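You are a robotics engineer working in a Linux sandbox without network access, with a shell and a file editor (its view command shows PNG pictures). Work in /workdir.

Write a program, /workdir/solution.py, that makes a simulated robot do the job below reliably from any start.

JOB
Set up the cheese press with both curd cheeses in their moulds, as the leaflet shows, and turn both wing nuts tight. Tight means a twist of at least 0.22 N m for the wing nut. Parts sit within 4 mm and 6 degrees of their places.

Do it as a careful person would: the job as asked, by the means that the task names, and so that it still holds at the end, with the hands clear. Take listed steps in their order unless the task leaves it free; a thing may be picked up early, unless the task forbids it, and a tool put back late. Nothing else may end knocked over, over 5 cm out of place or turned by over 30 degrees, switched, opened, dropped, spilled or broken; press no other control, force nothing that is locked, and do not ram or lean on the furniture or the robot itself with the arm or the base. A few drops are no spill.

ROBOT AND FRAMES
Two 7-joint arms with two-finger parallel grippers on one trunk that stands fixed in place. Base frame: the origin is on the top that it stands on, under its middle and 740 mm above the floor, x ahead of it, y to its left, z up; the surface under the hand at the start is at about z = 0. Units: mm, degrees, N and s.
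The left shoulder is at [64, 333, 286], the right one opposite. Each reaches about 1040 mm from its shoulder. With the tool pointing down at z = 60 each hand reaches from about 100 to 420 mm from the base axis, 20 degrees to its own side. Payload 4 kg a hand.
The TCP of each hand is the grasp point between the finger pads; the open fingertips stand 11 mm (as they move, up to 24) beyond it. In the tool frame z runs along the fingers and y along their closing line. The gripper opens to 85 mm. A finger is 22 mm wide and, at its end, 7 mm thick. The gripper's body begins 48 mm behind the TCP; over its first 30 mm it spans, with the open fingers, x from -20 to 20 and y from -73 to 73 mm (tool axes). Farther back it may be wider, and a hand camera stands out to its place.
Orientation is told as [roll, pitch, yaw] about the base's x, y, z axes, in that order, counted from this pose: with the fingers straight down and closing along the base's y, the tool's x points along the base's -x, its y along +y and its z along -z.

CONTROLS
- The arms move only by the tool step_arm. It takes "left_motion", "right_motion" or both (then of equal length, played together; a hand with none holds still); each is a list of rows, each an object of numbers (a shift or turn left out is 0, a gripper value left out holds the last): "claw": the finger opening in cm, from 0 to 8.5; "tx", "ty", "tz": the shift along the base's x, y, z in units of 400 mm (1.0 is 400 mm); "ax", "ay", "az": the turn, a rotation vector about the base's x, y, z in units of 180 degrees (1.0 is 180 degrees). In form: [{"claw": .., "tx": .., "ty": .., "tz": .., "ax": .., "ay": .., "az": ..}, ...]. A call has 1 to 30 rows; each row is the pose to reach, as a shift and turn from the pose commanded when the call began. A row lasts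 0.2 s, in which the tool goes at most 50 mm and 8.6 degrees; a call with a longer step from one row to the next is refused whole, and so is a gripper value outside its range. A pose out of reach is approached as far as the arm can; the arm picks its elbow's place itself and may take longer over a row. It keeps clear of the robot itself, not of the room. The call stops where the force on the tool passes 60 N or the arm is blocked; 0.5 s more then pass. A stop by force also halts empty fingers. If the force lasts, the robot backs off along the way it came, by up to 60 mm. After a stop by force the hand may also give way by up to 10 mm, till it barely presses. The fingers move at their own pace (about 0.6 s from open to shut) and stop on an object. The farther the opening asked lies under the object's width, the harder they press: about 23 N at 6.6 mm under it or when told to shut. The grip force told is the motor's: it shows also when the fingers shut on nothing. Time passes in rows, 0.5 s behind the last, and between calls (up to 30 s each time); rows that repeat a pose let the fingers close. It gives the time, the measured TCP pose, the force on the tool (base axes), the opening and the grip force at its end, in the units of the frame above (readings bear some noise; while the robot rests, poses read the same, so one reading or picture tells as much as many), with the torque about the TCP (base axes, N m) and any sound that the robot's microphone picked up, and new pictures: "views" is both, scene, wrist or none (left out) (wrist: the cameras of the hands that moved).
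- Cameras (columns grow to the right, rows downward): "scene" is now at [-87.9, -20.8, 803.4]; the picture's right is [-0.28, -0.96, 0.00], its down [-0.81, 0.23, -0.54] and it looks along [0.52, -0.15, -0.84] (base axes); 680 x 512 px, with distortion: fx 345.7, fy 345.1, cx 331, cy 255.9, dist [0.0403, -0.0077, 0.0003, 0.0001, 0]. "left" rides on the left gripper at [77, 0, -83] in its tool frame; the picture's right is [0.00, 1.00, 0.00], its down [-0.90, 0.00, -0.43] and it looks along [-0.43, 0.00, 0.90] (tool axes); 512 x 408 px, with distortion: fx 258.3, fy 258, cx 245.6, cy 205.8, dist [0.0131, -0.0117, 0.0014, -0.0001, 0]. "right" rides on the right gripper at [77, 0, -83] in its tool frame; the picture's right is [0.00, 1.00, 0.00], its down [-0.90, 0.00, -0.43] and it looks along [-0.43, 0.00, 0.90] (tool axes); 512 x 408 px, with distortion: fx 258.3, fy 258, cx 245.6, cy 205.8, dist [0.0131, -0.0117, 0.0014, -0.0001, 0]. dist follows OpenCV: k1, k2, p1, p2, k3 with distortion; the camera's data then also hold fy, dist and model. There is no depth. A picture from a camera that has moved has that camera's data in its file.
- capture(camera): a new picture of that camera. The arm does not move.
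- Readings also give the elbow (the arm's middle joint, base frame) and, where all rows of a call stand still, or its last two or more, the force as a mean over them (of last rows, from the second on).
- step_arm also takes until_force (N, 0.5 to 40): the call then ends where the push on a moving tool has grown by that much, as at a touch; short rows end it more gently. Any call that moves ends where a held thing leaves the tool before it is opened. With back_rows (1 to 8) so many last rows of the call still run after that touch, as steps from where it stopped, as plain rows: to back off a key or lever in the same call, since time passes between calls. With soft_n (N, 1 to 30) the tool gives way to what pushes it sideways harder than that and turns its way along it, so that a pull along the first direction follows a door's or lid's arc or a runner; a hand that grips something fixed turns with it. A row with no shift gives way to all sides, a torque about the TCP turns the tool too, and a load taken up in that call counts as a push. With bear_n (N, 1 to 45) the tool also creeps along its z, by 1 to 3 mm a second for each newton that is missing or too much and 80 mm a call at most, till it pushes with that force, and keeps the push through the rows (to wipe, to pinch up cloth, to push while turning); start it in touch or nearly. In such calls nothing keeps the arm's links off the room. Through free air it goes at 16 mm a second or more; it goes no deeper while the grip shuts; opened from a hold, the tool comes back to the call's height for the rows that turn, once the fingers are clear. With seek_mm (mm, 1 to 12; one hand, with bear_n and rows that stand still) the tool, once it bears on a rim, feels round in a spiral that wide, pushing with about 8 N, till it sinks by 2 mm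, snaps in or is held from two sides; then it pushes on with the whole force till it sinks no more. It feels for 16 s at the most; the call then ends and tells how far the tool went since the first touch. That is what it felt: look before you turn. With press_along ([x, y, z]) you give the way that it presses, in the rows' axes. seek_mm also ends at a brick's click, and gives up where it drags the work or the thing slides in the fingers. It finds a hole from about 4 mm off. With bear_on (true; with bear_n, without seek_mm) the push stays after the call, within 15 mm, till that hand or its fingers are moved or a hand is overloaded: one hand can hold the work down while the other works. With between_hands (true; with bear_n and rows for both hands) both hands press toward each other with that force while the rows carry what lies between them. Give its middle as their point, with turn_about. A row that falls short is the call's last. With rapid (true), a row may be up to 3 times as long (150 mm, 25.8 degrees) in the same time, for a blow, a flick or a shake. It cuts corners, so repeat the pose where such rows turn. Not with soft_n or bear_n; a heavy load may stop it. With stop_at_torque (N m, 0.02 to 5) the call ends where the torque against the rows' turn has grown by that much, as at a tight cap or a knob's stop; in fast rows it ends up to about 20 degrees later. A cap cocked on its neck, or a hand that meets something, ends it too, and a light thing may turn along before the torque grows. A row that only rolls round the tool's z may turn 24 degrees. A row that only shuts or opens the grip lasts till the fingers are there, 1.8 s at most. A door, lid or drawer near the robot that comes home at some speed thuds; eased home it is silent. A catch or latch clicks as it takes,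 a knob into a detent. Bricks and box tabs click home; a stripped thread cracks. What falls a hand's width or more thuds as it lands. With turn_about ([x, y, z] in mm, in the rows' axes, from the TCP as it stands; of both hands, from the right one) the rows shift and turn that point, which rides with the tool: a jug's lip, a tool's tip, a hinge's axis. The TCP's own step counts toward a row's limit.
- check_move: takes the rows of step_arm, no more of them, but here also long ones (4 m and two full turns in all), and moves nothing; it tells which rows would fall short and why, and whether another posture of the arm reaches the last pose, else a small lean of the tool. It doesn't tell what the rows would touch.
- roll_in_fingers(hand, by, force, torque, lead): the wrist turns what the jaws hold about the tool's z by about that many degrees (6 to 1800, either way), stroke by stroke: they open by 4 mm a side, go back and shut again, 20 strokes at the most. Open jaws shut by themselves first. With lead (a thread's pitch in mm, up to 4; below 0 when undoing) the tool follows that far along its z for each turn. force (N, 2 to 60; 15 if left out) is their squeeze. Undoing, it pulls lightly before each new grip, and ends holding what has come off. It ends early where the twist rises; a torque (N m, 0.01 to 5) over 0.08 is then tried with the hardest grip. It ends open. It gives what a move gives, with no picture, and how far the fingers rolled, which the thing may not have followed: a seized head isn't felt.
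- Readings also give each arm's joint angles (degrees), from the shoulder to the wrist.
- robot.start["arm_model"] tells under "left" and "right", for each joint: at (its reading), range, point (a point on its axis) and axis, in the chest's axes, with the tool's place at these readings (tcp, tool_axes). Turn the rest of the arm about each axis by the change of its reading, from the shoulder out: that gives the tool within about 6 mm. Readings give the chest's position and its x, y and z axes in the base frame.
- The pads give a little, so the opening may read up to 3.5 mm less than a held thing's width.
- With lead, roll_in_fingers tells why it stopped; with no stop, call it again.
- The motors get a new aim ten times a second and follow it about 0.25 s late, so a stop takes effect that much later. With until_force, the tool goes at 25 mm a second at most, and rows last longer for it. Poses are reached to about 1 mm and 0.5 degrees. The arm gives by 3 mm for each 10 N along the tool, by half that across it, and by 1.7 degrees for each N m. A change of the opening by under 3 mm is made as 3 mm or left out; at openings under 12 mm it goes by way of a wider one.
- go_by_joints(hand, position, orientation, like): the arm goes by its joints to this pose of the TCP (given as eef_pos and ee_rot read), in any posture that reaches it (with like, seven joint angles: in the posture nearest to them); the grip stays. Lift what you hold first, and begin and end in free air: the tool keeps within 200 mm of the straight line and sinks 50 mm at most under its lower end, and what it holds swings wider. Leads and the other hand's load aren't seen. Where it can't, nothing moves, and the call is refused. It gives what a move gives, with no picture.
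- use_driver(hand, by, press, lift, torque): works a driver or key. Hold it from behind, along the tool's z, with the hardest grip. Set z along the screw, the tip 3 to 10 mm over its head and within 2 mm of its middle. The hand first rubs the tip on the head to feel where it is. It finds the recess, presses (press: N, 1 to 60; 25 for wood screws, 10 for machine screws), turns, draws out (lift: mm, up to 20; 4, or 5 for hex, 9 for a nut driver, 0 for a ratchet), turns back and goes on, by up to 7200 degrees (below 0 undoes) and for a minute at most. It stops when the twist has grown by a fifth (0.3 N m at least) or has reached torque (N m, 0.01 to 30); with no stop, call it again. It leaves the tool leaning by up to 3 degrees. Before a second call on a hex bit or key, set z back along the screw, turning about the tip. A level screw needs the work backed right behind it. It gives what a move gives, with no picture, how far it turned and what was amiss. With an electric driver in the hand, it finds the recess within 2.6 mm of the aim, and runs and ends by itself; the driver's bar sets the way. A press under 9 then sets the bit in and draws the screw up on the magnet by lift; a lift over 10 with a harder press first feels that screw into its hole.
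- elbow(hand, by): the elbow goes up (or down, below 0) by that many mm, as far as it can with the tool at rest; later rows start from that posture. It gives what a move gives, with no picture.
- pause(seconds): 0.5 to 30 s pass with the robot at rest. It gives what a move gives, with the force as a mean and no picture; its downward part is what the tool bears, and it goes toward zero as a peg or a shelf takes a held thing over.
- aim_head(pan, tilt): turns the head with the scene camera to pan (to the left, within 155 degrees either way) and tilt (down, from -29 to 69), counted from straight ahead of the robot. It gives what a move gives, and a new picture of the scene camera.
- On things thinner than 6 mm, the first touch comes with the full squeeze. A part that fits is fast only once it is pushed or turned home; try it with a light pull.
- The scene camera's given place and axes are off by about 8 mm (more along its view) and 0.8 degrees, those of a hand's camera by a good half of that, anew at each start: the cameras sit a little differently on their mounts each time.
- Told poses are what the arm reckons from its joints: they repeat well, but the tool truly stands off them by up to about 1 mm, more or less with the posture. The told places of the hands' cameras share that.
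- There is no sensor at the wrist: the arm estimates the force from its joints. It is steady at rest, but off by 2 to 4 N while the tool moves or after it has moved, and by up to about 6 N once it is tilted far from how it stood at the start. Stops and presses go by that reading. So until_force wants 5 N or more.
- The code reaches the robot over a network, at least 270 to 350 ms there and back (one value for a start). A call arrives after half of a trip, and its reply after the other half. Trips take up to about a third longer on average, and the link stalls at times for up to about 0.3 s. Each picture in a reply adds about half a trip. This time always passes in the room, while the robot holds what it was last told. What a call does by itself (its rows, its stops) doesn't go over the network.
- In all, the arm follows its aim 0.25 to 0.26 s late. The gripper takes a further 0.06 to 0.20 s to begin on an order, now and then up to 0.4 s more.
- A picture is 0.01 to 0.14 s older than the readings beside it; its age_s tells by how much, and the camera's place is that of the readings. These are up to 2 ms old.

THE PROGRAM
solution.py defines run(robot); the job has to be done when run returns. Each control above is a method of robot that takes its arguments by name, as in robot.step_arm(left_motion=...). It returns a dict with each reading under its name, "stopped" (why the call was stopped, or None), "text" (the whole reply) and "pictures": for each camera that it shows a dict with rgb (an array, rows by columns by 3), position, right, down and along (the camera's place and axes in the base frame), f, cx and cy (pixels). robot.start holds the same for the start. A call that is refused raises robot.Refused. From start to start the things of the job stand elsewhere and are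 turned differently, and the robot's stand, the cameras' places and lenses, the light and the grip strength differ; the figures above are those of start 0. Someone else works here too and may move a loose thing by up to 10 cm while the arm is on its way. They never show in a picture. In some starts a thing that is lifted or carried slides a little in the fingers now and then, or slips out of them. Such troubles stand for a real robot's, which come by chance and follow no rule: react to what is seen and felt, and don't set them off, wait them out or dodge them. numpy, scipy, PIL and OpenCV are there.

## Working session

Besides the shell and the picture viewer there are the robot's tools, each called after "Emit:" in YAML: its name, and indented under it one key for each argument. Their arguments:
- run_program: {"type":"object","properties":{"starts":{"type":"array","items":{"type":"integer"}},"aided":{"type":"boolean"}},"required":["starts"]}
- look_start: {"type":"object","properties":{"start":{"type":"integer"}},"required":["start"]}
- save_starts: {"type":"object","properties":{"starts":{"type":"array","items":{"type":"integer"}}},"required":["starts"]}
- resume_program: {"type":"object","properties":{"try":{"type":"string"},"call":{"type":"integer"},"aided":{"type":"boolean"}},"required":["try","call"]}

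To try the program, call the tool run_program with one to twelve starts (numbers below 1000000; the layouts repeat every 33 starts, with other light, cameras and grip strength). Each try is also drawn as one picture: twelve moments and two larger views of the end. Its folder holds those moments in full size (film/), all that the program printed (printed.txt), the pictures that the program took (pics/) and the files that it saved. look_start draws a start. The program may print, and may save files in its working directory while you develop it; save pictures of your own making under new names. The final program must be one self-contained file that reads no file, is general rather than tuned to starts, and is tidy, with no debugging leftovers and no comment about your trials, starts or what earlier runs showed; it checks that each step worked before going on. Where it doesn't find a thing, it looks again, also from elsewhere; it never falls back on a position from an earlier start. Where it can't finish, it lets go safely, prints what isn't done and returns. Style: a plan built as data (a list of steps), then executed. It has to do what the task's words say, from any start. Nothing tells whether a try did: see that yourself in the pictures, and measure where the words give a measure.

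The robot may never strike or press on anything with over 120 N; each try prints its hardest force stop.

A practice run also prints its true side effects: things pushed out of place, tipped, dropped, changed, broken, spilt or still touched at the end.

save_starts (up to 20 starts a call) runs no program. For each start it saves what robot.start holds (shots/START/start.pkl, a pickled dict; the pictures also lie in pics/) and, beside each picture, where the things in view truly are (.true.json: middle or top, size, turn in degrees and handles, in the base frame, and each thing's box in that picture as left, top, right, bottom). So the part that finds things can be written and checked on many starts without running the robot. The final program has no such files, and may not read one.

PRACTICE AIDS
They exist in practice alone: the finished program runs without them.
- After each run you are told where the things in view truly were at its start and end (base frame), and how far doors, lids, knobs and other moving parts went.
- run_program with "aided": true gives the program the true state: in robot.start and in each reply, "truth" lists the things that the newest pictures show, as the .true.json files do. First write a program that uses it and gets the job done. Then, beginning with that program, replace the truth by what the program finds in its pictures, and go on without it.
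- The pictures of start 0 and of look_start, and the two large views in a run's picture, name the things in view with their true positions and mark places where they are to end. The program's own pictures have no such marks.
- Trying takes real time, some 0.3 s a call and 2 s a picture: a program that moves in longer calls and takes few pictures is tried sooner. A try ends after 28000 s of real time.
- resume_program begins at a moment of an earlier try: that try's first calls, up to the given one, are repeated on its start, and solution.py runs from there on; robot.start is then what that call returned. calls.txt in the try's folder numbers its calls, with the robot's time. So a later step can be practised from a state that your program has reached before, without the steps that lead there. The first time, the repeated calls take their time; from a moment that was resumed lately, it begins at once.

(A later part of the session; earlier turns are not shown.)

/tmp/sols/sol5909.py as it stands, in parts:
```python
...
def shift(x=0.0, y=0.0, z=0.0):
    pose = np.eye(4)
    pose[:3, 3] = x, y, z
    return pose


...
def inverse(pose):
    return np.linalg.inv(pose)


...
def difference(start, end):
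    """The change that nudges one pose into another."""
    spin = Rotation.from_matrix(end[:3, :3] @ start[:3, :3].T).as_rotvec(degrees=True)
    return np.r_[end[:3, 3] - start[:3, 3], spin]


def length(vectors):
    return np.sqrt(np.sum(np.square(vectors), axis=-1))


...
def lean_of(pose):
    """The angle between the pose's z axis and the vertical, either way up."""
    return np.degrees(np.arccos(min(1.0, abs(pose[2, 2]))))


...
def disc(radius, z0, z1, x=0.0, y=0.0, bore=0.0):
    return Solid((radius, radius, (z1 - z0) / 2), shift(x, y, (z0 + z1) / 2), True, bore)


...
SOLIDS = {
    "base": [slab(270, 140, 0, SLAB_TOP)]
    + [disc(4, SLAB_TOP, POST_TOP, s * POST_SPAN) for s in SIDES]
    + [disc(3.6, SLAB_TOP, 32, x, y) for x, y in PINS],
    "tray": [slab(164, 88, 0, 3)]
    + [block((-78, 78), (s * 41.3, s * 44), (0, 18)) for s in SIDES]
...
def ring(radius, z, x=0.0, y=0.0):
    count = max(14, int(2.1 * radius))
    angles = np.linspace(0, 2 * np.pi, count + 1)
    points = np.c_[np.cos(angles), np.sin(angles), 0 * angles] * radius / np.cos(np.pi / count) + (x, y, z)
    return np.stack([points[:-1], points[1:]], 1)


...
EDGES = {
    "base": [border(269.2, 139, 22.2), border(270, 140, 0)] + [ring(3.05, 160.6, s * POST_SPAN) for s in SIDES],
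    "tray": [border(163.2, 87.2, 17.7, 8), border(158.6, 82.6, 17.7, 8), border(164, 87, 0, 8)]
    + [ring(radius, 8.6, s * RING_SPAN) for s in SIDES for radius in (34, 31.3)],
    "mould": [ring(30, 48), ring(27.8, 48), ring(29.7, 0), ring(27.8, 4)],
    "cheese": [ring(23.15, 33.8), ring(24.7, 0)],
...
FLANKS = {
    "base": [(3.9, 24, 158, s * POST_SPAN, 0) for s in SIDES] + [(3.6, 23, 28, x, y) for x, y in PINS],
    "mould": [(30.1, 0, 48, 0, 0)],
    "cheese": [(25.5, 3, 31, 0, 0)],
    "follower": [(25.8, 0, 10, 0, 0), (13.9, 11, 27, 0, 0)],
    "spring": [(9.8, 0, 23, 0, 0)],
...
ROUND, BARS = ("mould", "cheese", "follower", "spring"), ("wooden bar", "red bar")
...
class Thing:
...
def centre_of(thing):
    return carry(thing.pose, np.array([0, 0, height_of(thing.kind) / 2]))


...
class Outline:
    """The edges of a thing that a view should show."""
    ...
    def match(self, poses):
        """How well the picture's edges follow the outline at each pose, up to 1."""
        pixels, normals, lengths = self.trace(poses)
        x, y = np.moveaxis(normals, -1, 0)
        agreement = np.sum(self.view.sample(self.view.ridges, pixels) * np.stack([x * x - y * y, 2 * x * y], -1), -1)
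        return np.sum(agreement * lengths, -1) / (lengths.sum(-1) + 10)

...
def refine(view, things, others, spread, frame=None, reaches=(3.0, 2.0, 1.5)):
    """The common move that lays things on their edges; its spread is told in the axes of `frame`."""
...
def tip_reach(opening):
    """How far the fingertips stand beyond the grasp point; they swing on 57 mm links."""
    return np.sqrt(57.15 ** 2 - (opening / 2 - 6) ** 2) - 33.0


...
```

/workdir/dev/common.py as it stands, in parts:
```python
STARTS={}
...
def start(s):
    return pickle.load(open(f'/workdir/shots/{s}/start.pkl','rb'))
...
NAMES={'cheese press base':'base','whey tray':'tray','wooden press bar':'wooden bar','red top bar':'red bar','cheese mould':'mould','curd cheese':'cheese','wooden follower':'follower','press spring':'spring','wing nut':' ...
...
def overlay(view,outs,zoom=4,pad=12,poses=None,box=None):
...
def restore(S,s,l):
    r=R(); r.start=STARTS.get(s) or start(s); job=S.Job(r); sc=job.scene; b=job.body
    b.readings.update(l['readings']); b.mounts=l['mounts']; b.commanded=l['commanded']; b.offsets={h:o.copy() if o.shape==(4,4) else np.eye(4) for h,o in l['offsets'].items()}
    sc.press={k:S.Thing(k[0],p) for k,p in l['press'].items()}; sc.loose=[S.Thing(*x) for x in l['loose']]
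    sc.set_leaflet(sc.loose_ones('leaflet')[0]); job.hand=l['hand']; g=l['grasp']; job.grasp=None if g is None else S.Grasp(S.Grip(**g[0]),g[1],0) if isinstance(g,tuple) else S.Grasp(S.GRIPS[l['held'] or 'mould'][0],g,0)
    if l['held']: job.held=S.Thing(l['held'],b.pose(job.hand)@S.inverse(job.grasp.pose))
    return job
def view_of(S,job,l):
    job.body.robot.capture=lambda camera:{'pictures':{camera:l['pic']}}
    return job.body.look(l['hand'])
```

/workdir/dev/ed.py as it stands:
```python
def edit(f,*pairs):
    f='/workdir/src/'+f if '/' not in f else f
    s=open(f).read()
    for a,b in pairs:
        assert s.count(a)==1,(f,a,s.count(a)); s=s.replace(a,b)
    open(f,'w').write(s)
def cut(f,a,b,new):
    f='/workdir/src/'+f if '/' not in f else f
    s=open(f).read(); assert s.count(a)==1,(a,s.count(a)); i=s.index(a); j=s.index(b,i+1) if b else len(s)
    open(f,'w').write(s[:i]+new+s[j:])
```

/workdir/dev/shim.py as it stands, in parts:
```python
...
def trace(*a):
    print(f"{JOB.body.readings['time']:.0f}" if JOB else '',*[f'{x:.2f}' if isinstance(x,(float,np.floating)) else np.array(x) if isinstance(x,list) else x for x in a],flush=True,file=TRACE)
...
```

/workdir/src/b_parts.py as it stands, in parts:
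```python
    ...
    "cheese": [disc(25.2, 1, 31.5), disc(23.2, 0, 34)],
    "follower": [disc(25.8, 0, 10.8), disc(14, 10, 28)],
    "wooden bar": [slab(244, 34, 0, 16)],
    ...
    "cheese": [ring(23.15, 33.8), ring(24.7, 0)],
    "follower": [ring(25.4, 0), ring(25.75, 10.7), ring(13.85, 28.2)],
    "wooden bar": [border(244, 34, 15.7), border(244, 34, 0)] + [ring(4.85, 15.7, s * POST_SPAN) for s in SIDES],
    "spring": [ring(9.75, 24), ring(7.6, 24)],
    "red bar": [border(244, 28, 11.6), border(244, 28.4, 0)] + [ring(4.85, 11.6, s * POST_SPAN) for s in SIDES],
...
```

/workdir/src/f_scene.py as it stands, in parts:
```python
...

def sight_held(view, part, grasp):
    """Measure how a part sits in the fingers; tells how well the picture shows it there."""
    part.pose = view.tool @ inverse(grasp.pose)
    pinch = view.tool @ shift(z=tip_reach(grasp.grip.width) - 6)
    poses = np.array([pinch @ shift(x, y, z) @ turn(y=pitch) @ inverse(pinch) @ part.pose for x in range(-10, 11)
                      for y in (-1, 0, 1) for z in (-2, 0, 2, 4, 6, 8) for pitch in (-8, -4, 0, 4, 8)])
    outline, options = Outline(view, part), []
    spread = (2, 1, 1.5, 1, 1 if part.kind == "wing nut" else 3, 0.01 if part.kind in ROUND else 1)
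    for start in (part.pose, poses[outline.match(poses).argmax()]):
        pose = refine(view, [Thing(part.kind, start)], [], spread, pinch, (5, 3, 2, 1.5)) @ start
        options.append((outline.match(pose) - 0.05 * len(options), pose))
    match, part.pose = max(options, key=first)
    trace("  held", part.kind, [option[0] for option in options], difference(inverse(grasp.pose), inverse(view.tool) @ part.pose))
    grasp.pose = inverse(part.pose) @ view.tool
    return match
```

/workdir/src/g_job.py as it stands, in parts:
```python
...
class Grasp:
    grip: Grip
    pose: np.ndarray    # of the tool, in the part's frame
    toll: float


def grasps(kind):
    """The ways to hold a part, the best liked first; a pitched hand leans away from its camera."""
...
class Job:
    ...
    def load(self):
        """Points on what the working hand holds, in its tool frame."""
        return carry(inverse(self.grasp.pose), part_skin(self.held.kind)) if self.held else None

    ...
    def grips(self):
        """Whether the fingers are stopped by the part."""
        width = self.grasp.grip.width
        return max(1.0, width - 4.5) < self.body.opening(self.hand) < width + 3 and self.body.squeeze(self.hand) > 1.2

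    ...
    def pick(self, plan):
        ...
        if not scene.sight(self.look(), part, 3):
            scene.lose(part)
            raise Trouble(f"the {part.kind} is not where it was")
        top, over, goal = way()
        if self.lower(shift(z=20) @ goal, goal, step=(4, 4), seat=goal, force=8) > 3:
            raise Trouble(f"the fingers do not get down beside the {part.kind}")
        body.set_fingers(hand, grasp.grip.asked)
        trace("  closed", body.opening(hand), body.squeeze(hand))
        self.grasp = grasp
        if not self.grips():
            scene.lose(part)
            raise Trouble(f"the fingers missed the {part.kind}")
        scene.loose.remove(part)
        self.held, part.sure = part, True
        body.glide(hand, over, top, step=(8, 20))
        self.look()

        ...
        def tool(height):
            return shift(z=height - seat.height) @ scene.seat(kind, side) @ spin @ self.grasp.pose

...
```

```bash
cd /workdir/dev; cat > c20.py <<'E'
# collect all held pictures, by carry
from common import *; from load import load; import glob
S=load(); C=[]
for run in sorted(os.path.basename(f) for f in glob.glob('../runs/01[345]_*')):
    if not os.path.exists(f'../runs/{run}/start.pkl'): continue
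    s=int(run.split('start')[1]); f=open(f'/workdir/runs/{run}/log.pkl','rb'); prev=None; st=pickle.load(open(f'/workdir/runs/{run}/start.pkl','rb'))
    while f.peek(1):
        l=pickle.load(f)
        if l['held']:
            if not prev: C.append(dict(run=run,s=s,start=st,L=[]))
            C[-1]['L'].append(l)
        prev=l['held']
print(len(C),sum(len(c['L']) for c in C)); pickle.dump(C,open('/tmp/held.pkl','wb'))
E
python3 c20.py; cat > c21.py <<'E'
from common import *; from load import load; import sys
S=load(); C=pickle.load(open('/tmp/held.pkl','rb')); ims=[]
for run,t in [('015_start23',494),('015_start23',604),('015_start8',448),('015_start8',453),('015_start25',525),('015_start25',569),('015_start4',396),('015_start3',242)]:
    for c in C:
        for l in c['L']:
            if c['run']==run and abs(l['readings']['time']-t)<1:
                l=dict(l); l['pic']=dict(l['pic'],rgb=cv2.imdecode(l['pic']['rgb'],1)); STARTS[c['s']]=c['start']
                job=restore(S,c['s'],l); v=view_of(S,job,l); job.held.pose=v.tool@S.inverse(job.grasp.pose)
                ims.append(overlay(v,[S.Outline(v,job.held)],2,box=(146,190,346,408)))
cv2.imwrite('../v/c21.png',np.vstack([np.hstack(ims[:4]),np.hstack(ims[4:])])[...,::-1])
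E
python3 c21.py
```

```text
78 355
```

View /workdir/v/c21.png

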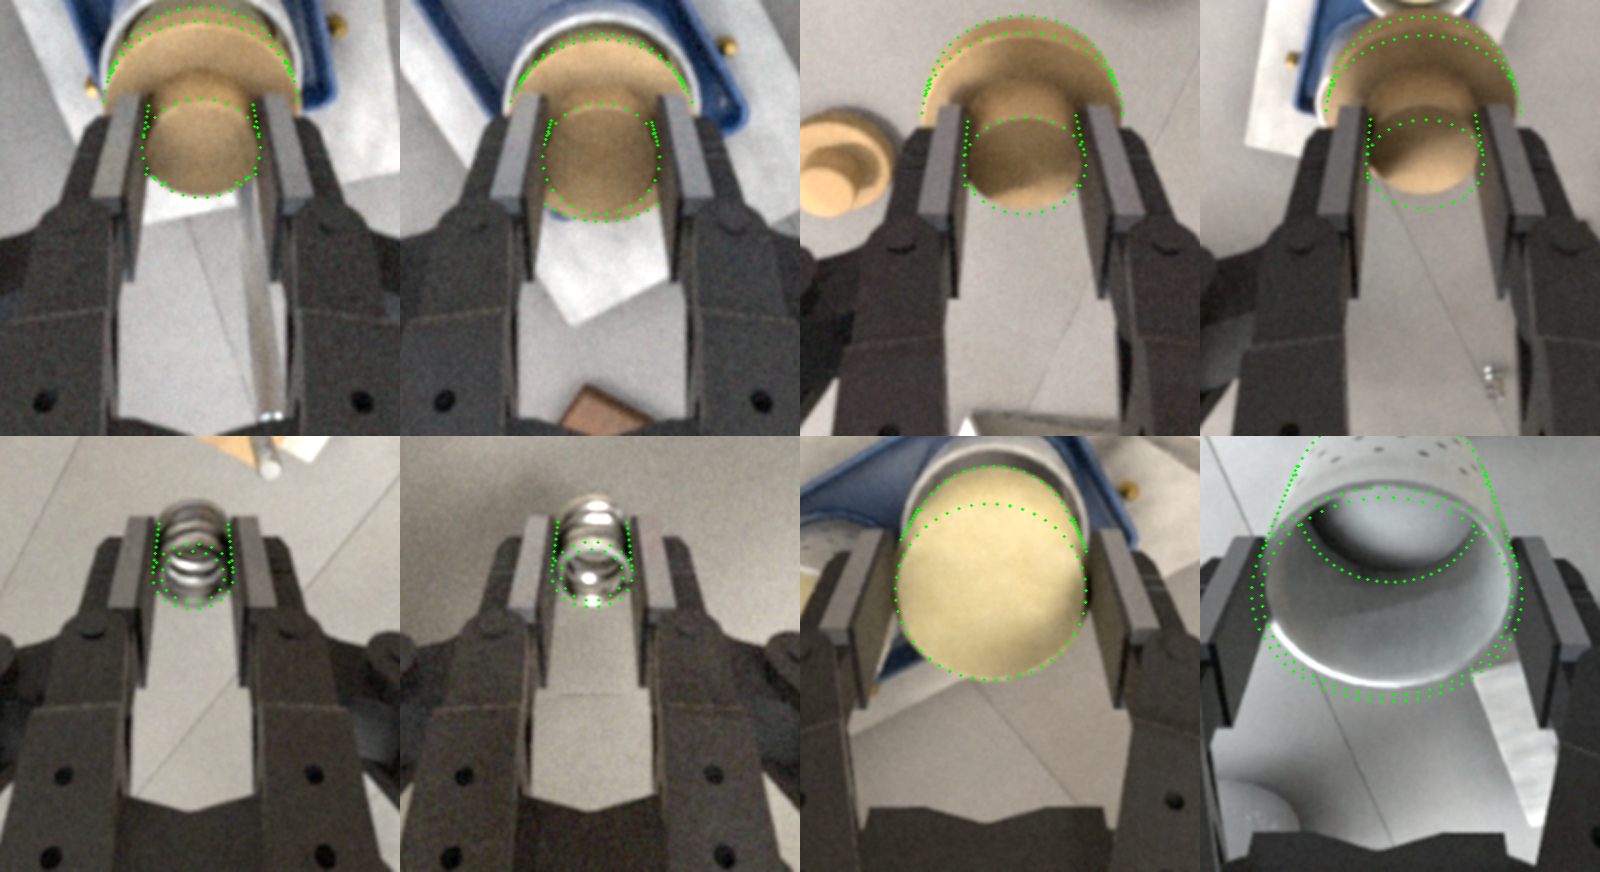

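```bash
cd /workdir/dev; python3 - <<'E'
from ed import *
cut('f_scene.py','def sight_held(',None,'''def sight_held(view, part, grasp):
    """Measure how a part sits in the fingers, down which it may have slid; tells how well the picture shows it there."""
    taken = view.tool @ inverse(grasp.taken)
    part.pose = shift(z=-grasp.slide) @ taken
    pinch = view.tool @ shift(z=tip_reach(grasp.grip.width) - 6)
    outline, slides, options = Outline(view, part), grasp.slide + np.arange(-4, 9.1, 0.5), []
    spread = (0.6, 0.6, 0.8, 0.3, 0.3, 0.01) if part.kind in ROUND else (1, 1, 1, 1, 1, 1)
    for slide in (grasp.slide, slides[outline.match(np.array([shift(z=-slide) @ taken for slide in slides])).argmax()]):
        pose = shift(z=-slide) @ taken
        pose = refine(view, [Thing(part.kind, pose)], [], spread, pinch, (5, 3, 2, 1.5)) @ pose
        options.append((outline.match(pose) - 0.04 * len(options), slide, pose))
    match, grasp.slide, part.pose = max(options, key=first)
    trace("  held", part.kind, [option[0] for option in options], grasp.slide, difference(inverse(grasp.taken), inverse(view.tool) @ part.pose))
    grasp.pose = inverse(part.pose) @ view.tool
    return match
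''')
edit('g_job.py',('''    pose: np.ndarray    # of the tool, in the part's frame
    toll: float
''','''    pose: np.ndarray    # of the tool, in the part's frame
    toll: float
    taken: np.ndarray = None    # that pose as it was when the fingers shut
    slide: float = 0.0          # how far the part has slid down since
'''),('''        self.grasp = grasp
        if not self.grips():''','''        self.grasp = replace(grasp, taken=grasp.pose)
        if not self.grips():'''))
E
cat > c22.py <<'E'
from common import *; from load import load; import sys
np.set_printoptions(precision=1,suppress=True,linewidth=200)
S=load(); C=pickle.load(open('/tmp/held.pkl','rb')); E={}
for c in C:
    g=None; rows=[]
    for l in c['L'][:5]:
        l=dict(l); l['pic']=dict(l['pic'],rgb=cv2.imdecode(l['pic']['rgb'],1)); STARTS[c['s']]=c['start']
        job=restore(S,c['s'],l); v=view_of(S,job,l)
        if g is None: g=job.grasp; g.taken=g.pose
        m=S.sight_held(v,job.held,g)
        T=[t for t in l['truth'] or [] if NAMES[t['name']]==l['held'] and S.length(t['centre']-v.tool[:3,3])<70]
        if not T: continue
        T=min(T,key=lambda t:S.length(t['centre']-v.tool[:3,3]))
        e=v.tool[:3,:3].T@(S.centre_of(job.held)-T['centre']); d=S.difference(S.inverse(g.taken),S.inverse(g.pose))
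        E.setdefault(l['held'],[]).append(np.r_[e,d[3:5],m])
        if np.abs(e).max()>2 or g.slide or m<0.3: print(c['run'],l['readings']['time'],l['held'],'m %.2f'%m,'slide',g.slide,'err',e,'tilt %.1f'%S.lean_of(job.held.pose),T['tilt'])
np.set_printoptions(precision=2)
for k,e in E.items(): e=np.array(e); print(k,len(e),np.median(e,0),e.std(0))
E
python3 c22.py
```

```text
015_start11 258.2 mould m 0.62 slide 3.0 err [-1.4  1.2  0.6] tilt 0.1 0
015_start11 262.5 mould m 0.68 slide 3.0 err [-1.7  1.1  0.3] tilt 0.0 0
015_start11 265.1 mould m 0.67 slide 3.0 err [-0.7  1.   0.3] tilt 0.0 0
015_start11 376.4 cheese m 0.62 slide 0.0 err [-2.3 -0.   0.7] tilt 0.2 0
015_start11 496.4 follower m 0.51 slide 6.0 err [-1.3  0.5  1.1] tilt 1.4 1
015_start11 498.9 follower m 0.52 slide 6.0 err [-1.2  1.2  1.1] tilt 1.4 1
015_start11 501.5 follower m 0.52 slide 6.0 err [-1.3  0.9  0.9] tilt 1.4 1
015_start23 482.9 follower m 0.42 slide 1.5 err [-0.2  1.1  1.8] tilt 0.2 0
015_start23 488.6 follower m 0.36 slide 1.5 err [-0.9  1.   1.6] tilt 1.4 1
015_start23 491.5 follower m 0.42 slide 1.5 err [-0.4  0.6  1.2] tilt 1.8 2
015_start23 494.1 follower m 0.41 slide 1.5 err [-0.5  0.9  1.4] tilt 2.1 2
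015_start23 496.2 follower m 0.42 slide 1.5 err [-0.6  0.8  1.2] tilt 13.6 13
015_start23 593.3 follower m 0.30 slide 0.0 err [ 0.2  0.1 -0.3] tilt 0.2 0
015_start25 193.6 tray m 0.76 slide 5.5 err [-0.3 -0.5 -0. ] tilt 0.3 1
015_start25 197.0 tray m 0.80 slide 5.5 err [-0.4  0.1 -0.2] tilt 0.1 1
015_start25 199.9 tray m 0.80 slide 5.5 err [-0.7 -0.   0.1] tilt 0.1 1
015_start25 402.6 follower m 0.37 slide 1.5 err [-0.1 -0.5  1.9] tilt 7.5 7
015_start25 405.1 follower m 0.33 slide 1.5 err [-0.6  0.2  1.1] tilt 7.5 7
015_start25 525.3 spring m 0.38 slide 9.0 err [ 0.6 -0.1  9.7] tilt 0.1 0
015_start25 527.4 spring m 0.39 slide 9.0 err [-0.1  0.3  9.5] tilt 4.6 5
015_start25 574.5 spring m 0.42 slide 2.0 err [-0.2 -0.6  2.6] tilt 8.1 8
015_start25 576.6 spring m 0.43 slide 2.0 err [-0.3 -1.1  2.2] tilt 7.6 8
015_start25 578.4 spring m 0.44 slide 2.0 err [ 0.  -0.2  1.9] tilt 15.5 16
015_start3 209.1 tray m 0.66 slide 8.0 err [0.8 0.7 0.6] tilt 0.4 2
015_start3 212.4 tray m 0.70 slide 8.0 err [ 0.3  0.4 -0.2] tilt 0.6 1
015_start3 215.3 tray m 0.71 slide 8.0 err [1.  0.3 0.1] tilt 0.9 0
015_start3 241.7 mould m 0.53 slide 4.0 err [-0.2  0.8 -0. ] tilt 0.2 0
015_start4 490.1 follower m 0.65 slide 0.0 err [-2.1 -0.5  3. ] tilt 1.0 5
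015_start4 491.9 follower m 0.64 slide 0.0 err [-2.8  0.1  3. ] tilt 0.5 4
015_start4 559.3 spring m 0.45 slide 0.0 err [2.2 1.  0.2] tilt 0.1 0
015_start4 565.8 spring m 0.57 slide -2.5 err [ 1.6 -0.7 -2. ] tilt 0.5 0
015_start4 567.9 spring m 0.61 slide -2.5 err [ 1.8 -0.3 -1.8] tilt 2.4 2
015_start6 372.0 cheese m 0.54 slide 0.0 err [-2.7  1.6  0.4] tilt 0.1 0
015_start6 427.0 follower m 0.39 slide 2.5 err [-2.   0.2  1.9] tilt 1.3 1
015_start6 429.6 follower m 0.42 slide 2.5 err [-1.2 -0.   1.8] tilt 9.1 9
015_start6 432.1 follower m 0.37 slide 2.5 err [-1.7  0.1  2. ] tilt 9.1 9
015_start6 463.1 follower m 0.43 slide 1.5 err [-0.7  0.4  1.8] tilt 0.8 1
015_start6 465.7 follower m 0.55 slide 1.5 err [-1.2  0.7  1.3] tilt 1.7 2
015_start6 468.1 follower m 0.53 slide 1.5 err [-0.2  0.1  1.5] tilt 1.6 2
015_start8 453.0 follower m 0.35 slide 0.0 err [ 0.2 -0.9 -5.6] tilt 3.2 3
015_start8 477.0 follower m 0.45 slide 2.0 err [-1.3  0.3  1.6] tilt 0.1 0
015_start8 482.4 follower m 0.41 slide 2.0 err [-1.2 -0.   1.5] tilt 3.1 3
015_start8 485.2 follower m 0.38 slide 2.0 err [-0.4 -0.3  2. ] tilt 5.6 6
015_start8 487.8 follower m 0.37 slide -2.0 err [-1.4  0.1  2.1] tilt 7.0 7
015_start8 489.9 follower m 0.37 slide -2.0 err [-0.9  0.2  2.4] tilt 8.2 8
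tray 32 [-0.13  0.32 -0.31  0.45  0.15  0.74] [0.96 0.49 0.44 0.61 0.33 0.06]
mould 61 [-0.13  0.17 -0.02  0.02  0.01  0.6 ] [0.73 0.48 0.36 0.05 0.1  0.06]
cheese 57 [-0.56 -0.11  0.21 -0.    0.07  0.57] [0.8  0.48 0.47 0.03 0.05 0.07]
follower 59 [-0.61  0.09  0.44 -0.01 -0.01  0.43] [0.75 0.61 1.25 0.02 0.02 0.08]
wooden bar 19 [ 0.08 -0.31  0.32 -0.01 -0.09  0.7 ] [0.64 0.5  0.63 0.04 0.41 0.08]
spring 37 [-0.22  0.16  0.18 -0.    0.    0.49] [0.82 0.54 2.32 0.01 0.01 0.12]
red bar 9 [-0.28 -0.13  0.37  0.02  0.16  0.75] [0.61 0.54 0.35 0.02 0.2  0.06]
wing nut 10 [-0.37  0.21  0.71 -0.06  0.08  0.6 ] [0.48 0.3  0.31 0.1  0.06 0.1 ]
```

```bash
cd /workdir/dev; cat > c21.py <<'E'
from common import *; from load import load; import sys
S=load(); C=pickle.load(open('/tmp/held.pkl','rb')); ims=[]; kind=sys.argv[1]; box=eval(sys.argv[2]); k=int(sys.argv[3])
for c in [c for c in C if c['L'][0]['held']==kind and len(c['L'])>k][:12]:
    l=dict(c['L'][k]); l['pic']=dict(l['pic'],rgb=cv2.imdecode(l['pic']['rgb'],1)); STARTS[c['s']]=c['start']; l['grasp']=c['L'][0]['grasp']
    job=restore(S,c['s'],l); v=view_of(S,job,l); job.held.pose=v.tool@S.inverse(job.grasp.pose)
    ims.append(overlay(v,[S.Outline(v,job.held)],400,box=box)); cv2.putText(ims[-1],c['run'][4:]+' %.0f'%l['readings']['time'],(5,15),0,.5,(255,0,0))
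ims+=[ims[0]*0]*12
cv2.imwrite('../v/c21.png',np.vstack([np.hstack(ims[i:i+4]) for i in (0,4,8)])[...,::-1])
E
python3 c21.py follower "(186,186,306,306)" 0; cp ../v/c21.png ../v/c21a.png;  python3 c21.py spring "(206,212,286,292)" 1
```

```text
(no output)
```

View /workdir/v/c21a.png

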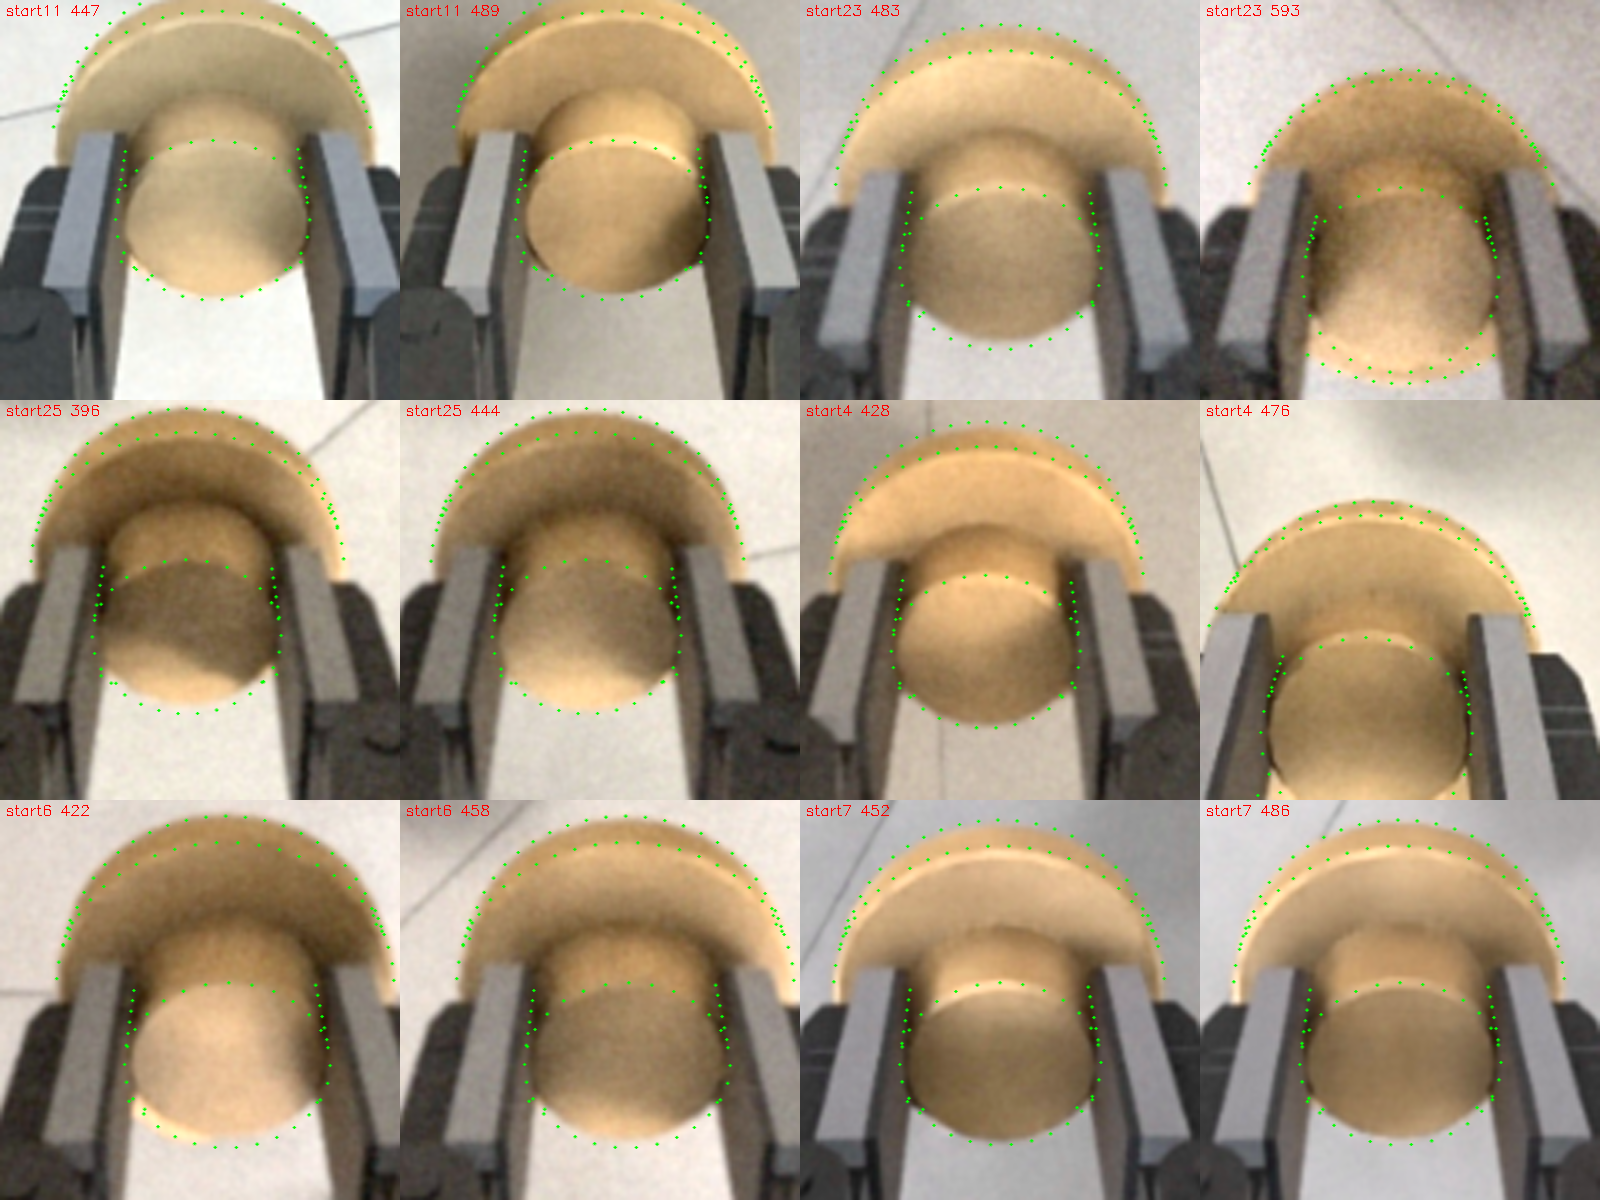

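View /workdir/v/c21.png

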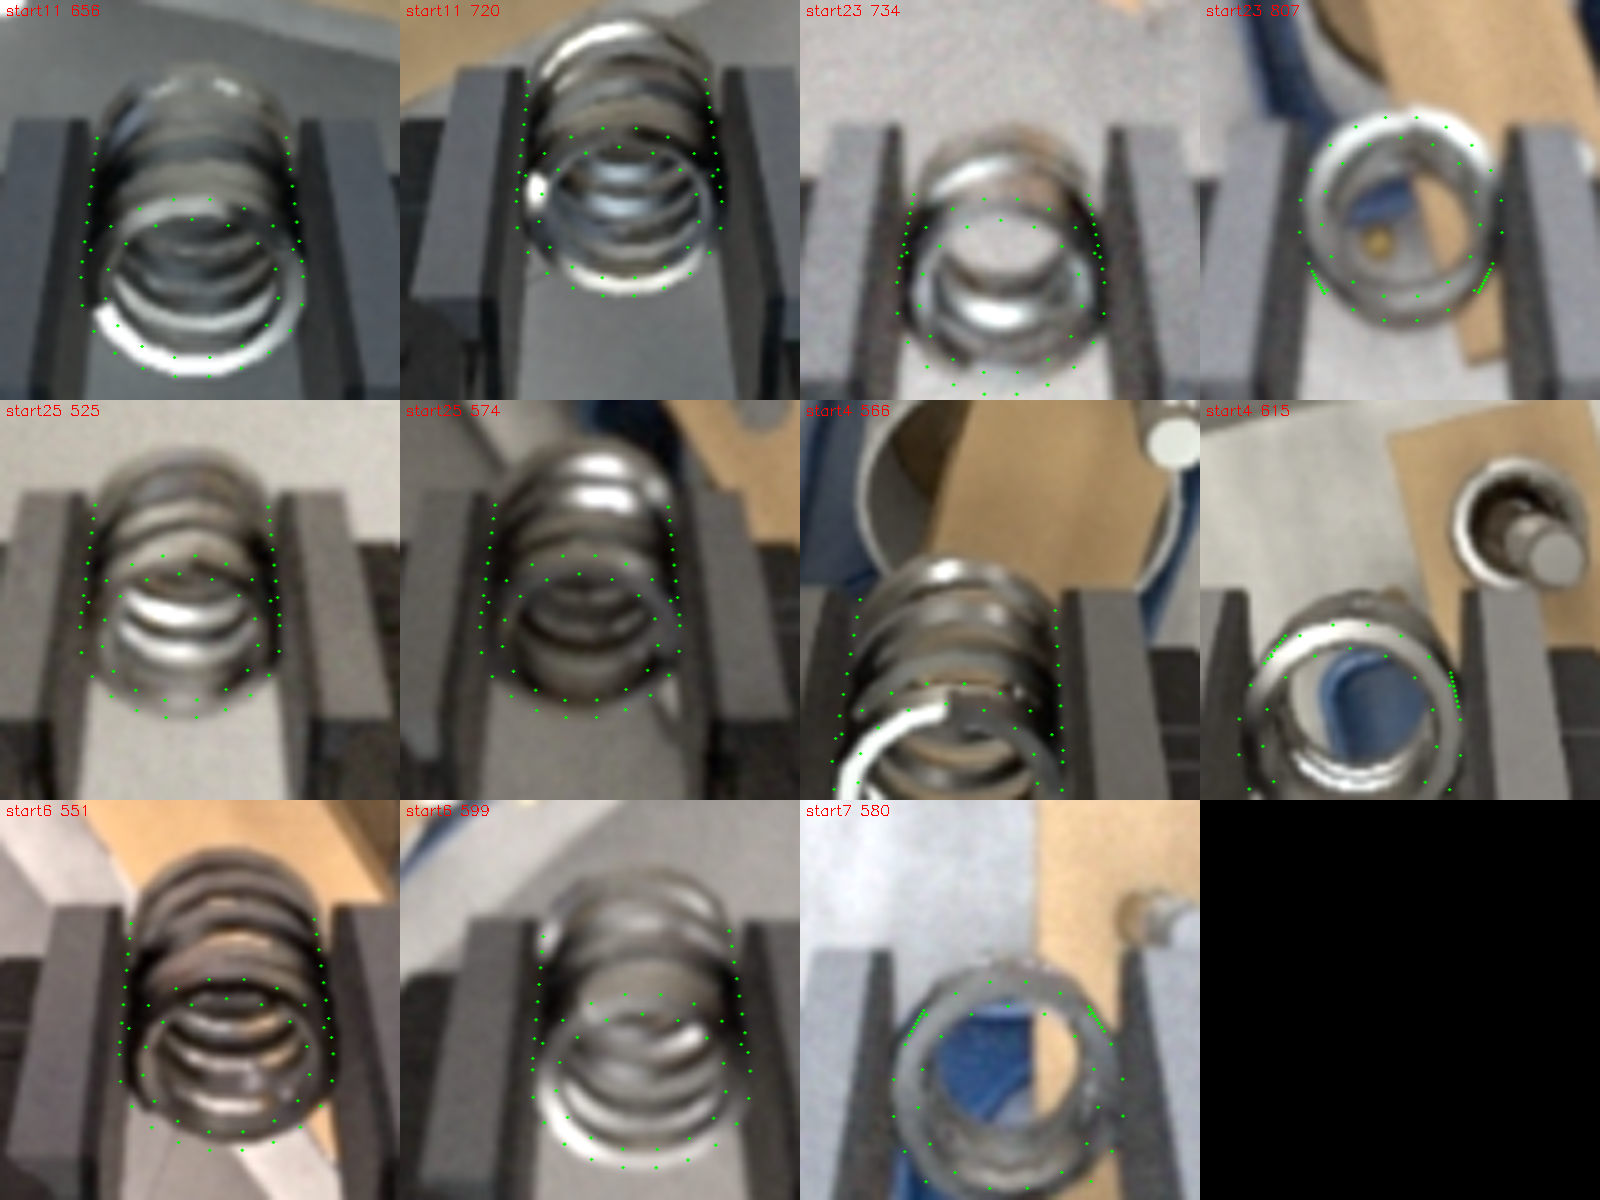

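```bash
cd /workdir/dev; cat > c23.py <<'E'
from common import *; from load import load; import sys
np.set_printoptions(precision=2,suppress=True,linewidth=200)
S=load(); C=pickle.load(open('/tmp/held.pkl','rb')); kind=sys.argv[1]; V=[]
for c in [c for c in C if c['L'][0]['held']==kind]:
  for l in c['L'][:2]:
    if (c['run'],round(l['readings']['time'])) in (('015_start11',496),('015_start8',453)): continue
    l=dict(l); l['pic']=dict(l['pic'],rgb=cv2.imdecode(l['pic']['rgb'],1)); STARTS[c['s']]=c['start']; l['grasp']=c['L'][0]['grasp']
    job=restore(S,c['s'],l); v=view_of(S,job,l); job.held.pose=v.tool@S.inverse(job.grasp.pose); V.append((v,job.held))
S.SOLIDS[kind]={'follower':[S.disc(25,1,11),S.disc(13,10,27)],'spring':[S.disc(9.3,2,23,bore=7.8)],'cheese':S.SOLIDS['cheese']}[kind]
S.FLANKS[kind]=[]
def score(r,z):
    S.EDGES[kind]=[S.ring(r,z)]; m=[]
    for v,t in V:
        o=S.Outline(v,t); m.append(o.match(t.pose))
    return np.mean(m)
for rs,zs in eval(sys.argv[2]):
    rs,zs=np.arange(*rs),np.arange(*zs); print('      ',zs)
    for r in rs: print('%.1f'%r,np.array([score(r,z) for z in zs]))
E
python3 c23.py follower "[((24.5,27,.5),(-1,3,.5)),((24,27,.5),(9.5,13.5,.5)),((12.5,14.6,.5),(26,29.1,.5)),((13,15,.5),(10,14,.5))]"; python3 c23.py spring "[((9,10.6,.5),(-1,4,.5)),((7,10.6,.5),(22,25.1,.5))]"
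```

```text
       [-1.  -0.5  0.   0.5  1.   1.5  2.   2.5]
24.5 [0.53 0.52 0.51 0.48 0.45 0.42 0.38 0.35]
25.0 [0.53 0.55 0.55 0.55 0.55 0.53 0.51 0.49]
25.5 [0.48 0.51 0.54 0.56 0.57 0.58 0.58 0.58]
26.0 [0.36 0.4  0.43 0.47 0.5  0.53 0.55 0.57]
26.5 [0.23 0.26 0.29 0.33 0.36 0.4  0.44 0.47]
       [ 9.5 10.  10.5 11.  11.5 12.  12.5 13. ]
24.0 [0.   0.   0.29 0.28 0.26 0.25 0.22 0.21]
24.5 [0.44 0.42 0.36 0.36 0.36 0.35 0.34 0.32]
25.0 [0.39 0.4  0.4  0.41 0.4  0.4  0.39 0.39]
25.5 [0.39 0.4  0.4  0.4  0.41 0.4  0.4  0.39]
26.0 [0.37 0.38 0.39 0.39 0.39 0.39 0.39 0.38]
26.5 [0.34 0.33 0.33 0.34 0.35 0.36 0.36 0.35]
       [26.  26.5 27.  27.5 28.  28.5 29. ]
12.5 [0.28 0.28 0.33 0.36 0.38 0.36 0.33]
13.0 [0.31 0.36 0.4  0.42 0.42 0.39 0.34]
13.5 [0.35 0.39 0.4  0.4  0.37 0.33 0.27]
14.0 [0.34 0.36 0.36 0.33 0.28 0.24 0.2 ]
14.5 [0.27 0.27 0.25 0.23 0.2  0.17 0.16]
       [10.  10.5 11.  11.5 12.  12.5 13.  13.5]
13.0 [0.   0.25 0.24 0.23 0.22 0.21 0.2  0.21]
13.5 [0.   0.24 0.25 0.25 0.24 0.23 0.21 0.2 ]
14.0 [0.   0.2  0.22 0.23 0.23 0.23 0.23 0.22]
14.5 [0.   0.14 0.15 0.16 0.18 0.2  0.21 0.22]
       [-1.  -0.5  0.   0.5  1.   1.5  2.   2.5  3.   3.5]
9.0 [0.36 0.36 0.36 0.36 0.35 0.35 0.35 0.32 0.31 0.31]
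9.5 [0.35 0.37 0.37 0.38 0.37 0.37 0.37 0.36 0.36 0.36]
10.0 [0.29 0.31 0.33 0.36 0.36 0.37 0.37 0.37 0.37 0.36]
10.5 [0.24 0.25 0.24 0.26 0.28 0.3  0.32 0.33 0.35 0.36]
       [22.  22.5 23.  23.5 24.  24.5 25. ]
7.0 [0.38 0.38 0.37 0.34 0.32 0.3  0.29]
7.5 [0.42 0.43 0.43 0.43 0.42 0.42 0.41]
8.0 [0.47 0.47 0.47 0.48 0.48 0.48 0.47]
8.5 [0.31 0.45 0.46 0.48 0.49 0.5  0.51]
9.0 [0.43 0.45 0.47 0.47 0.48 0.48 0.48]
9.5 [0.43 0.45 0.45 0.46 0.46 0.45 0.43]
10.0 [0.43 0.43 0.43 0.42 0.4  0.38 0.35]
10.5 [0.38 0.37 0.35 0.33 0.31 0.29 0.27]
```

```bash
cd /workdir/dev; python3 - <<'E'
from ed import *
edit('b_parts.py',('"follower": [ring(25.4, 0), ring(25.75, 10.7), ring(13.85, 28.2)]','"follower": [ring(25.6, 0.8), ring(25.3, 11), ring(13.3, 27.8)]'),
('"spring": [ring(9.75, 24), ring(7.6, 24)]','"spring": [ring(9.6, 23.6), ring(7.7, 23.8), ring(9.6, 0.8)]'),
('"follower": [disc(25.8, 0, 10.8), disc(14, 10, 28)]','"follower": [disc(25.8, 0, 11), disc(13.8, 10, 28)]'))
E
cat > c24.py <<'E'
from common import *; from load import load; import sys
np.set_printoptions(precision=1,suppress=True,linewidth=200)
S=load(); C=pickle.load(open('/tmp/held.pkl','rb')); E={}
sl=np.arange(-3,13.1,1)
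for c in C:
    for k,l in enumerate(c['L'][:3]):
        l=dict(l); l['pic']=dict(l['pic'],rgb=cv2.imdecode(l['pic']['rgb'],1)); STARTS[c['s']]=c['start']; l['grasp']=c['L'][0]['grasp']
        job=restore(S,c['s'],l); v=view_of(S,job,l); p=job.held; p.pose=v.tool@S.inverse(job.grasp.pose)
        T=[t for t in l['truth'] or [] if NAMES[t['name']]==l['held'] and S.length(t['centre']-v.tool[:3,3])<70]
        if not T: continue
        T=min(T,key=lambda t:S.length(t['centre']-v.tool[:3,3]))
        e=S.centre_of(p)-T['centre']; true=e[2]
        m=S.Outline(v,p).match(np.array([S.shift(z=-s)@p.pose for s in sl]))
        E.setdefault(l['held'],[]).append(np.r_[v.tool[:3,:3].T@(e*[1,1,0]),m[3]])
        if true>2.3 or (sl[m.argmax()]>2): print(c['run'][4:],'%.0f'%l['readings']['time'],l['held'],'true %.1f'%true,(m*100).astype(int))
np.set_printoptions(precision=2)
for k,e in E.items(): e=np.array(e); print(k,len(e),np.median(e,0),e.std(0),np.abs(e).max(0),e[:,3].min())
E
python3 c24.py; python3 c22.py | tail -32
```

```text
start11 254 mould true 1.7 [25 28 33 39 43 49 52 51 47 38 31 29 26 23 20 19 19]
start11 258 mould true 1.3 [30 32 38 43 47 54 56 54 47 39 34 31 29 26 24 22 21]
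start11 262 mould true 1.7 [27 30 36 43 47 55 57 52 46 39 34 32 30 27 24 23 22]
start11 496 follower true 5.3 [26 25 27 30 34 38 43 51 54 52 47 39 30 23 19 19 21]
start11 499 follower true 4.8 [19 18 20 26 31 34 37 43 46 46 41 35 28 23 21 21 23]
start11 614 wooden bar true 3.2 [21 33 44 54 62 66 66 64 60 55 49 42 34 28 23 18 14]
start11 617 wooden bar true 3.3 [27 40 50 59 65 67 67 65 62 57 50 43 35 29 23 18 14]
start25 194 tray true 5.1 [37 39 42 45 48 54 61 69 74 75 71 67 68 62 57 56 56]
start25 197 tray true 5.3 [37 39 45 51 54 60 66 73 73 74 71 67 67 63 57 55 55]
start3 209 tray true 6.7 [33 34 35 38 39 42 44 50 56 60 66 70 66 62 62 62 57]
start3 212 tray true 7.2 [32 33 34 36 40 43 45 50 57 61 66 70 66 61 63 62 57]
start3 242 mould true 4.4 [14 16 21 25 33 39 49 56 54 47 41 36 31 25 20 18 17]
start4 615 spring true 0.2 [49 53 58 62 66 67 66 65 64 65 66 68 69 68 66 63 60]
start8 453 follower true 5.8 [21 22 24 27 31 37 42 44 43 37 29 24 22 21 22 23 21]
tray 24 [0.22 0.18 0.   0.62] [0.95 0.53 0.01 0.11] [2.27 1.06 0.02 0.77] 0.36978489836776085
mould 46 [-0.14 -0.02  0.    0.56] [0.97 0.4  0.12 0.08] [2.44 1.26 0.42 0.7 ] 0.2581406514679914
cheese 42 [-0.47 -0.26 -0.    0.5 ] [0.85 0.45 0.08 0.08] [2.87 1.28 0.33 0.63] 0.3463228723809021
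follower 41 [-0.5  -0.07 -0.    0.48] [0.65 0.49 0.08 0.08] [2.09 1.35 0.36 0.6 ] 0.26382883572370586
wooden bar 18 [ 0.06 -0.54 -0.    0.6 ] [0.63 0.55 0.05 0.09] [1.48 1.33 0.23 0.83] 0.48910794573003036
spring 34 [-0.33 -0.22 -0.    0.47] [0.92 0.57 0.25 0.1 ] [2.26 1.32 1.02 0.64] 0.29894188039821756
red bar 9 [-0.34 -0.67  0.    0.68] [0.44 0.56 0.   0.04] [1.04 1.86 0.   0.7 ] 0.5696347432214419
wing nut 10 [-0.2  -0.26  0.    0.58] [0.53 0.3  0.   0.09] [0.93 0.69 0.   0.64] 0.34763337005185907
015_start11 258.2 mould m 0.62 slide 3.0 err [-1.4  1.2  0.6] tilt 0.1 0
015_start11 262.5 mould m 0.68 slide 3.0 err [-1.7  1.1  0.3] tilt 0.0 0
015_start11 265.1 mould m 0.67 slide 3.0 err [-0.7  1.   0.3] tilt 0.0 0
015_start11 376.4 cheese m 0.62 slide 0.0 err [-2.3 -0.   0.7] tilt 0.2 0
015_start11 496.4 follower m 0.51 slide 5.0 err [-1.1  0.3 -0.3] tilt 1.4 1
015_start11 498.9 follower m 0.48 slide 5.0 err [-0.9  1.   0. ] tilt 1.4 1
015_start11 501.5 follower m 0.50 slide 5.0 err [-1.1  0.5 -0.4] tilt 1.4 1
015_start25 193.6 tray m 0.76 slide 5.5 err [-0.3 -0.5 -0. ] tilt 0.3 1
015_start25 197.0 tray m 0.80 slide 5.5 err [-0.4  0.1 -0.2] tilt 0.1 1
015_start25 199.9 tray m 0.80 slide 5.5 err [-0.7 -0.   0.1] tilt 0.1 1
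015_start3 209.1 tray m 0.66 slide 8.0 err [0.8 0.7 0.6] tilt 0.4 2
015_start3 212.4 tray m 0.70 slide 8.0 err [ 0.3  0.4 -0.2] tilt 0.6 1
015_start3 215.3 tray m 0.71 slide 8.0 err [1.  0.3 0.1] tilt 0.9 0
015_start3 241.7 mould m 0.53 slide 4.0 err [-0.2  0.8 -0. ] tilt 0.2 0
015_start4 490.1 follower m 0.64 slide -3.0 err [-0.5 -0.3  1.1] tilt 1.2 5
015_start4 491.9 follower m 0.66 slide -3.0 err [-1.3  0.4  1.1] tilt 0.6 4
015_start4 559.3 spring m 0.42 slide -3.5 err [ 2.4  1.2 -2.9] tilt 0.1 0
015_start4 565.8 spring m 0.61 slide -3.5 err [ 1.7 -0.1 -2.5] tilt 0.5 0
015_start4 567.9 spring m 0.58 slide -3.5 err [ 1.9 -0.2 -2.4] tilt 2.4 2
015_start6 372.0 cheese m 0.54 slide 0.0 err [-2.7  1.6  0.4] tilt 0.1 0
015_start8 453.0 follower m 0.42 slide 4.5 err [-0.2 -0.6 -1.3] tilt 3.2 3
015_start8 487.8 follower m 0.43 slide -3.0 err [-1.2  0.   0.9] tilt 7.0 7
015_start8 489.9 follower m 0.47 slide -3.0 err [-1.1  0.3  0.9] tilt 8.1 8
tray 32 [-0.13  0.32 -0.31  0.45  0.15  0.74] [0.96 0.49 0.44 0.61 0.33 0.06]
mould 61 [-0.13  0.17 -0.02  0.02  0.01  0.6 ] [0.73 0.48 0.36 0.05 0.1  0.06]
cheese 57 [-0.56 -0.11  0.21 -0.    0.07  0.57] [0.8  0.48 0.47 0.03 0.05 0.07]
follower 59 [-0.32  0.18 -0.07 -0.01  0.01  0.48] [0.63 0.56 0.47 0.02 0.03 0.07]
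wooden bar 19 [ 0.08 -0.31  0.32 -0.01 -0.09  0.7 ] [0.64 0.5  0.63 0.04 0.41 0.08]
spring 37 [-0.31 -0.04 -0.1  -0.    0.    0.54] [0.84 0.58 0.9  0.01 0.02 0.11]
red bar 9 [-0.28 -0.13  0.37  0.02  0.16  0.75] [0.61 0.54 0.35 0.02 0.2  0.06]
wing nut 10 [-0.37  0.21  0.71 -0.06  0.08  0.6 ] [0.48 0.3  0.31 0.1  0.06 0.1 ]
```

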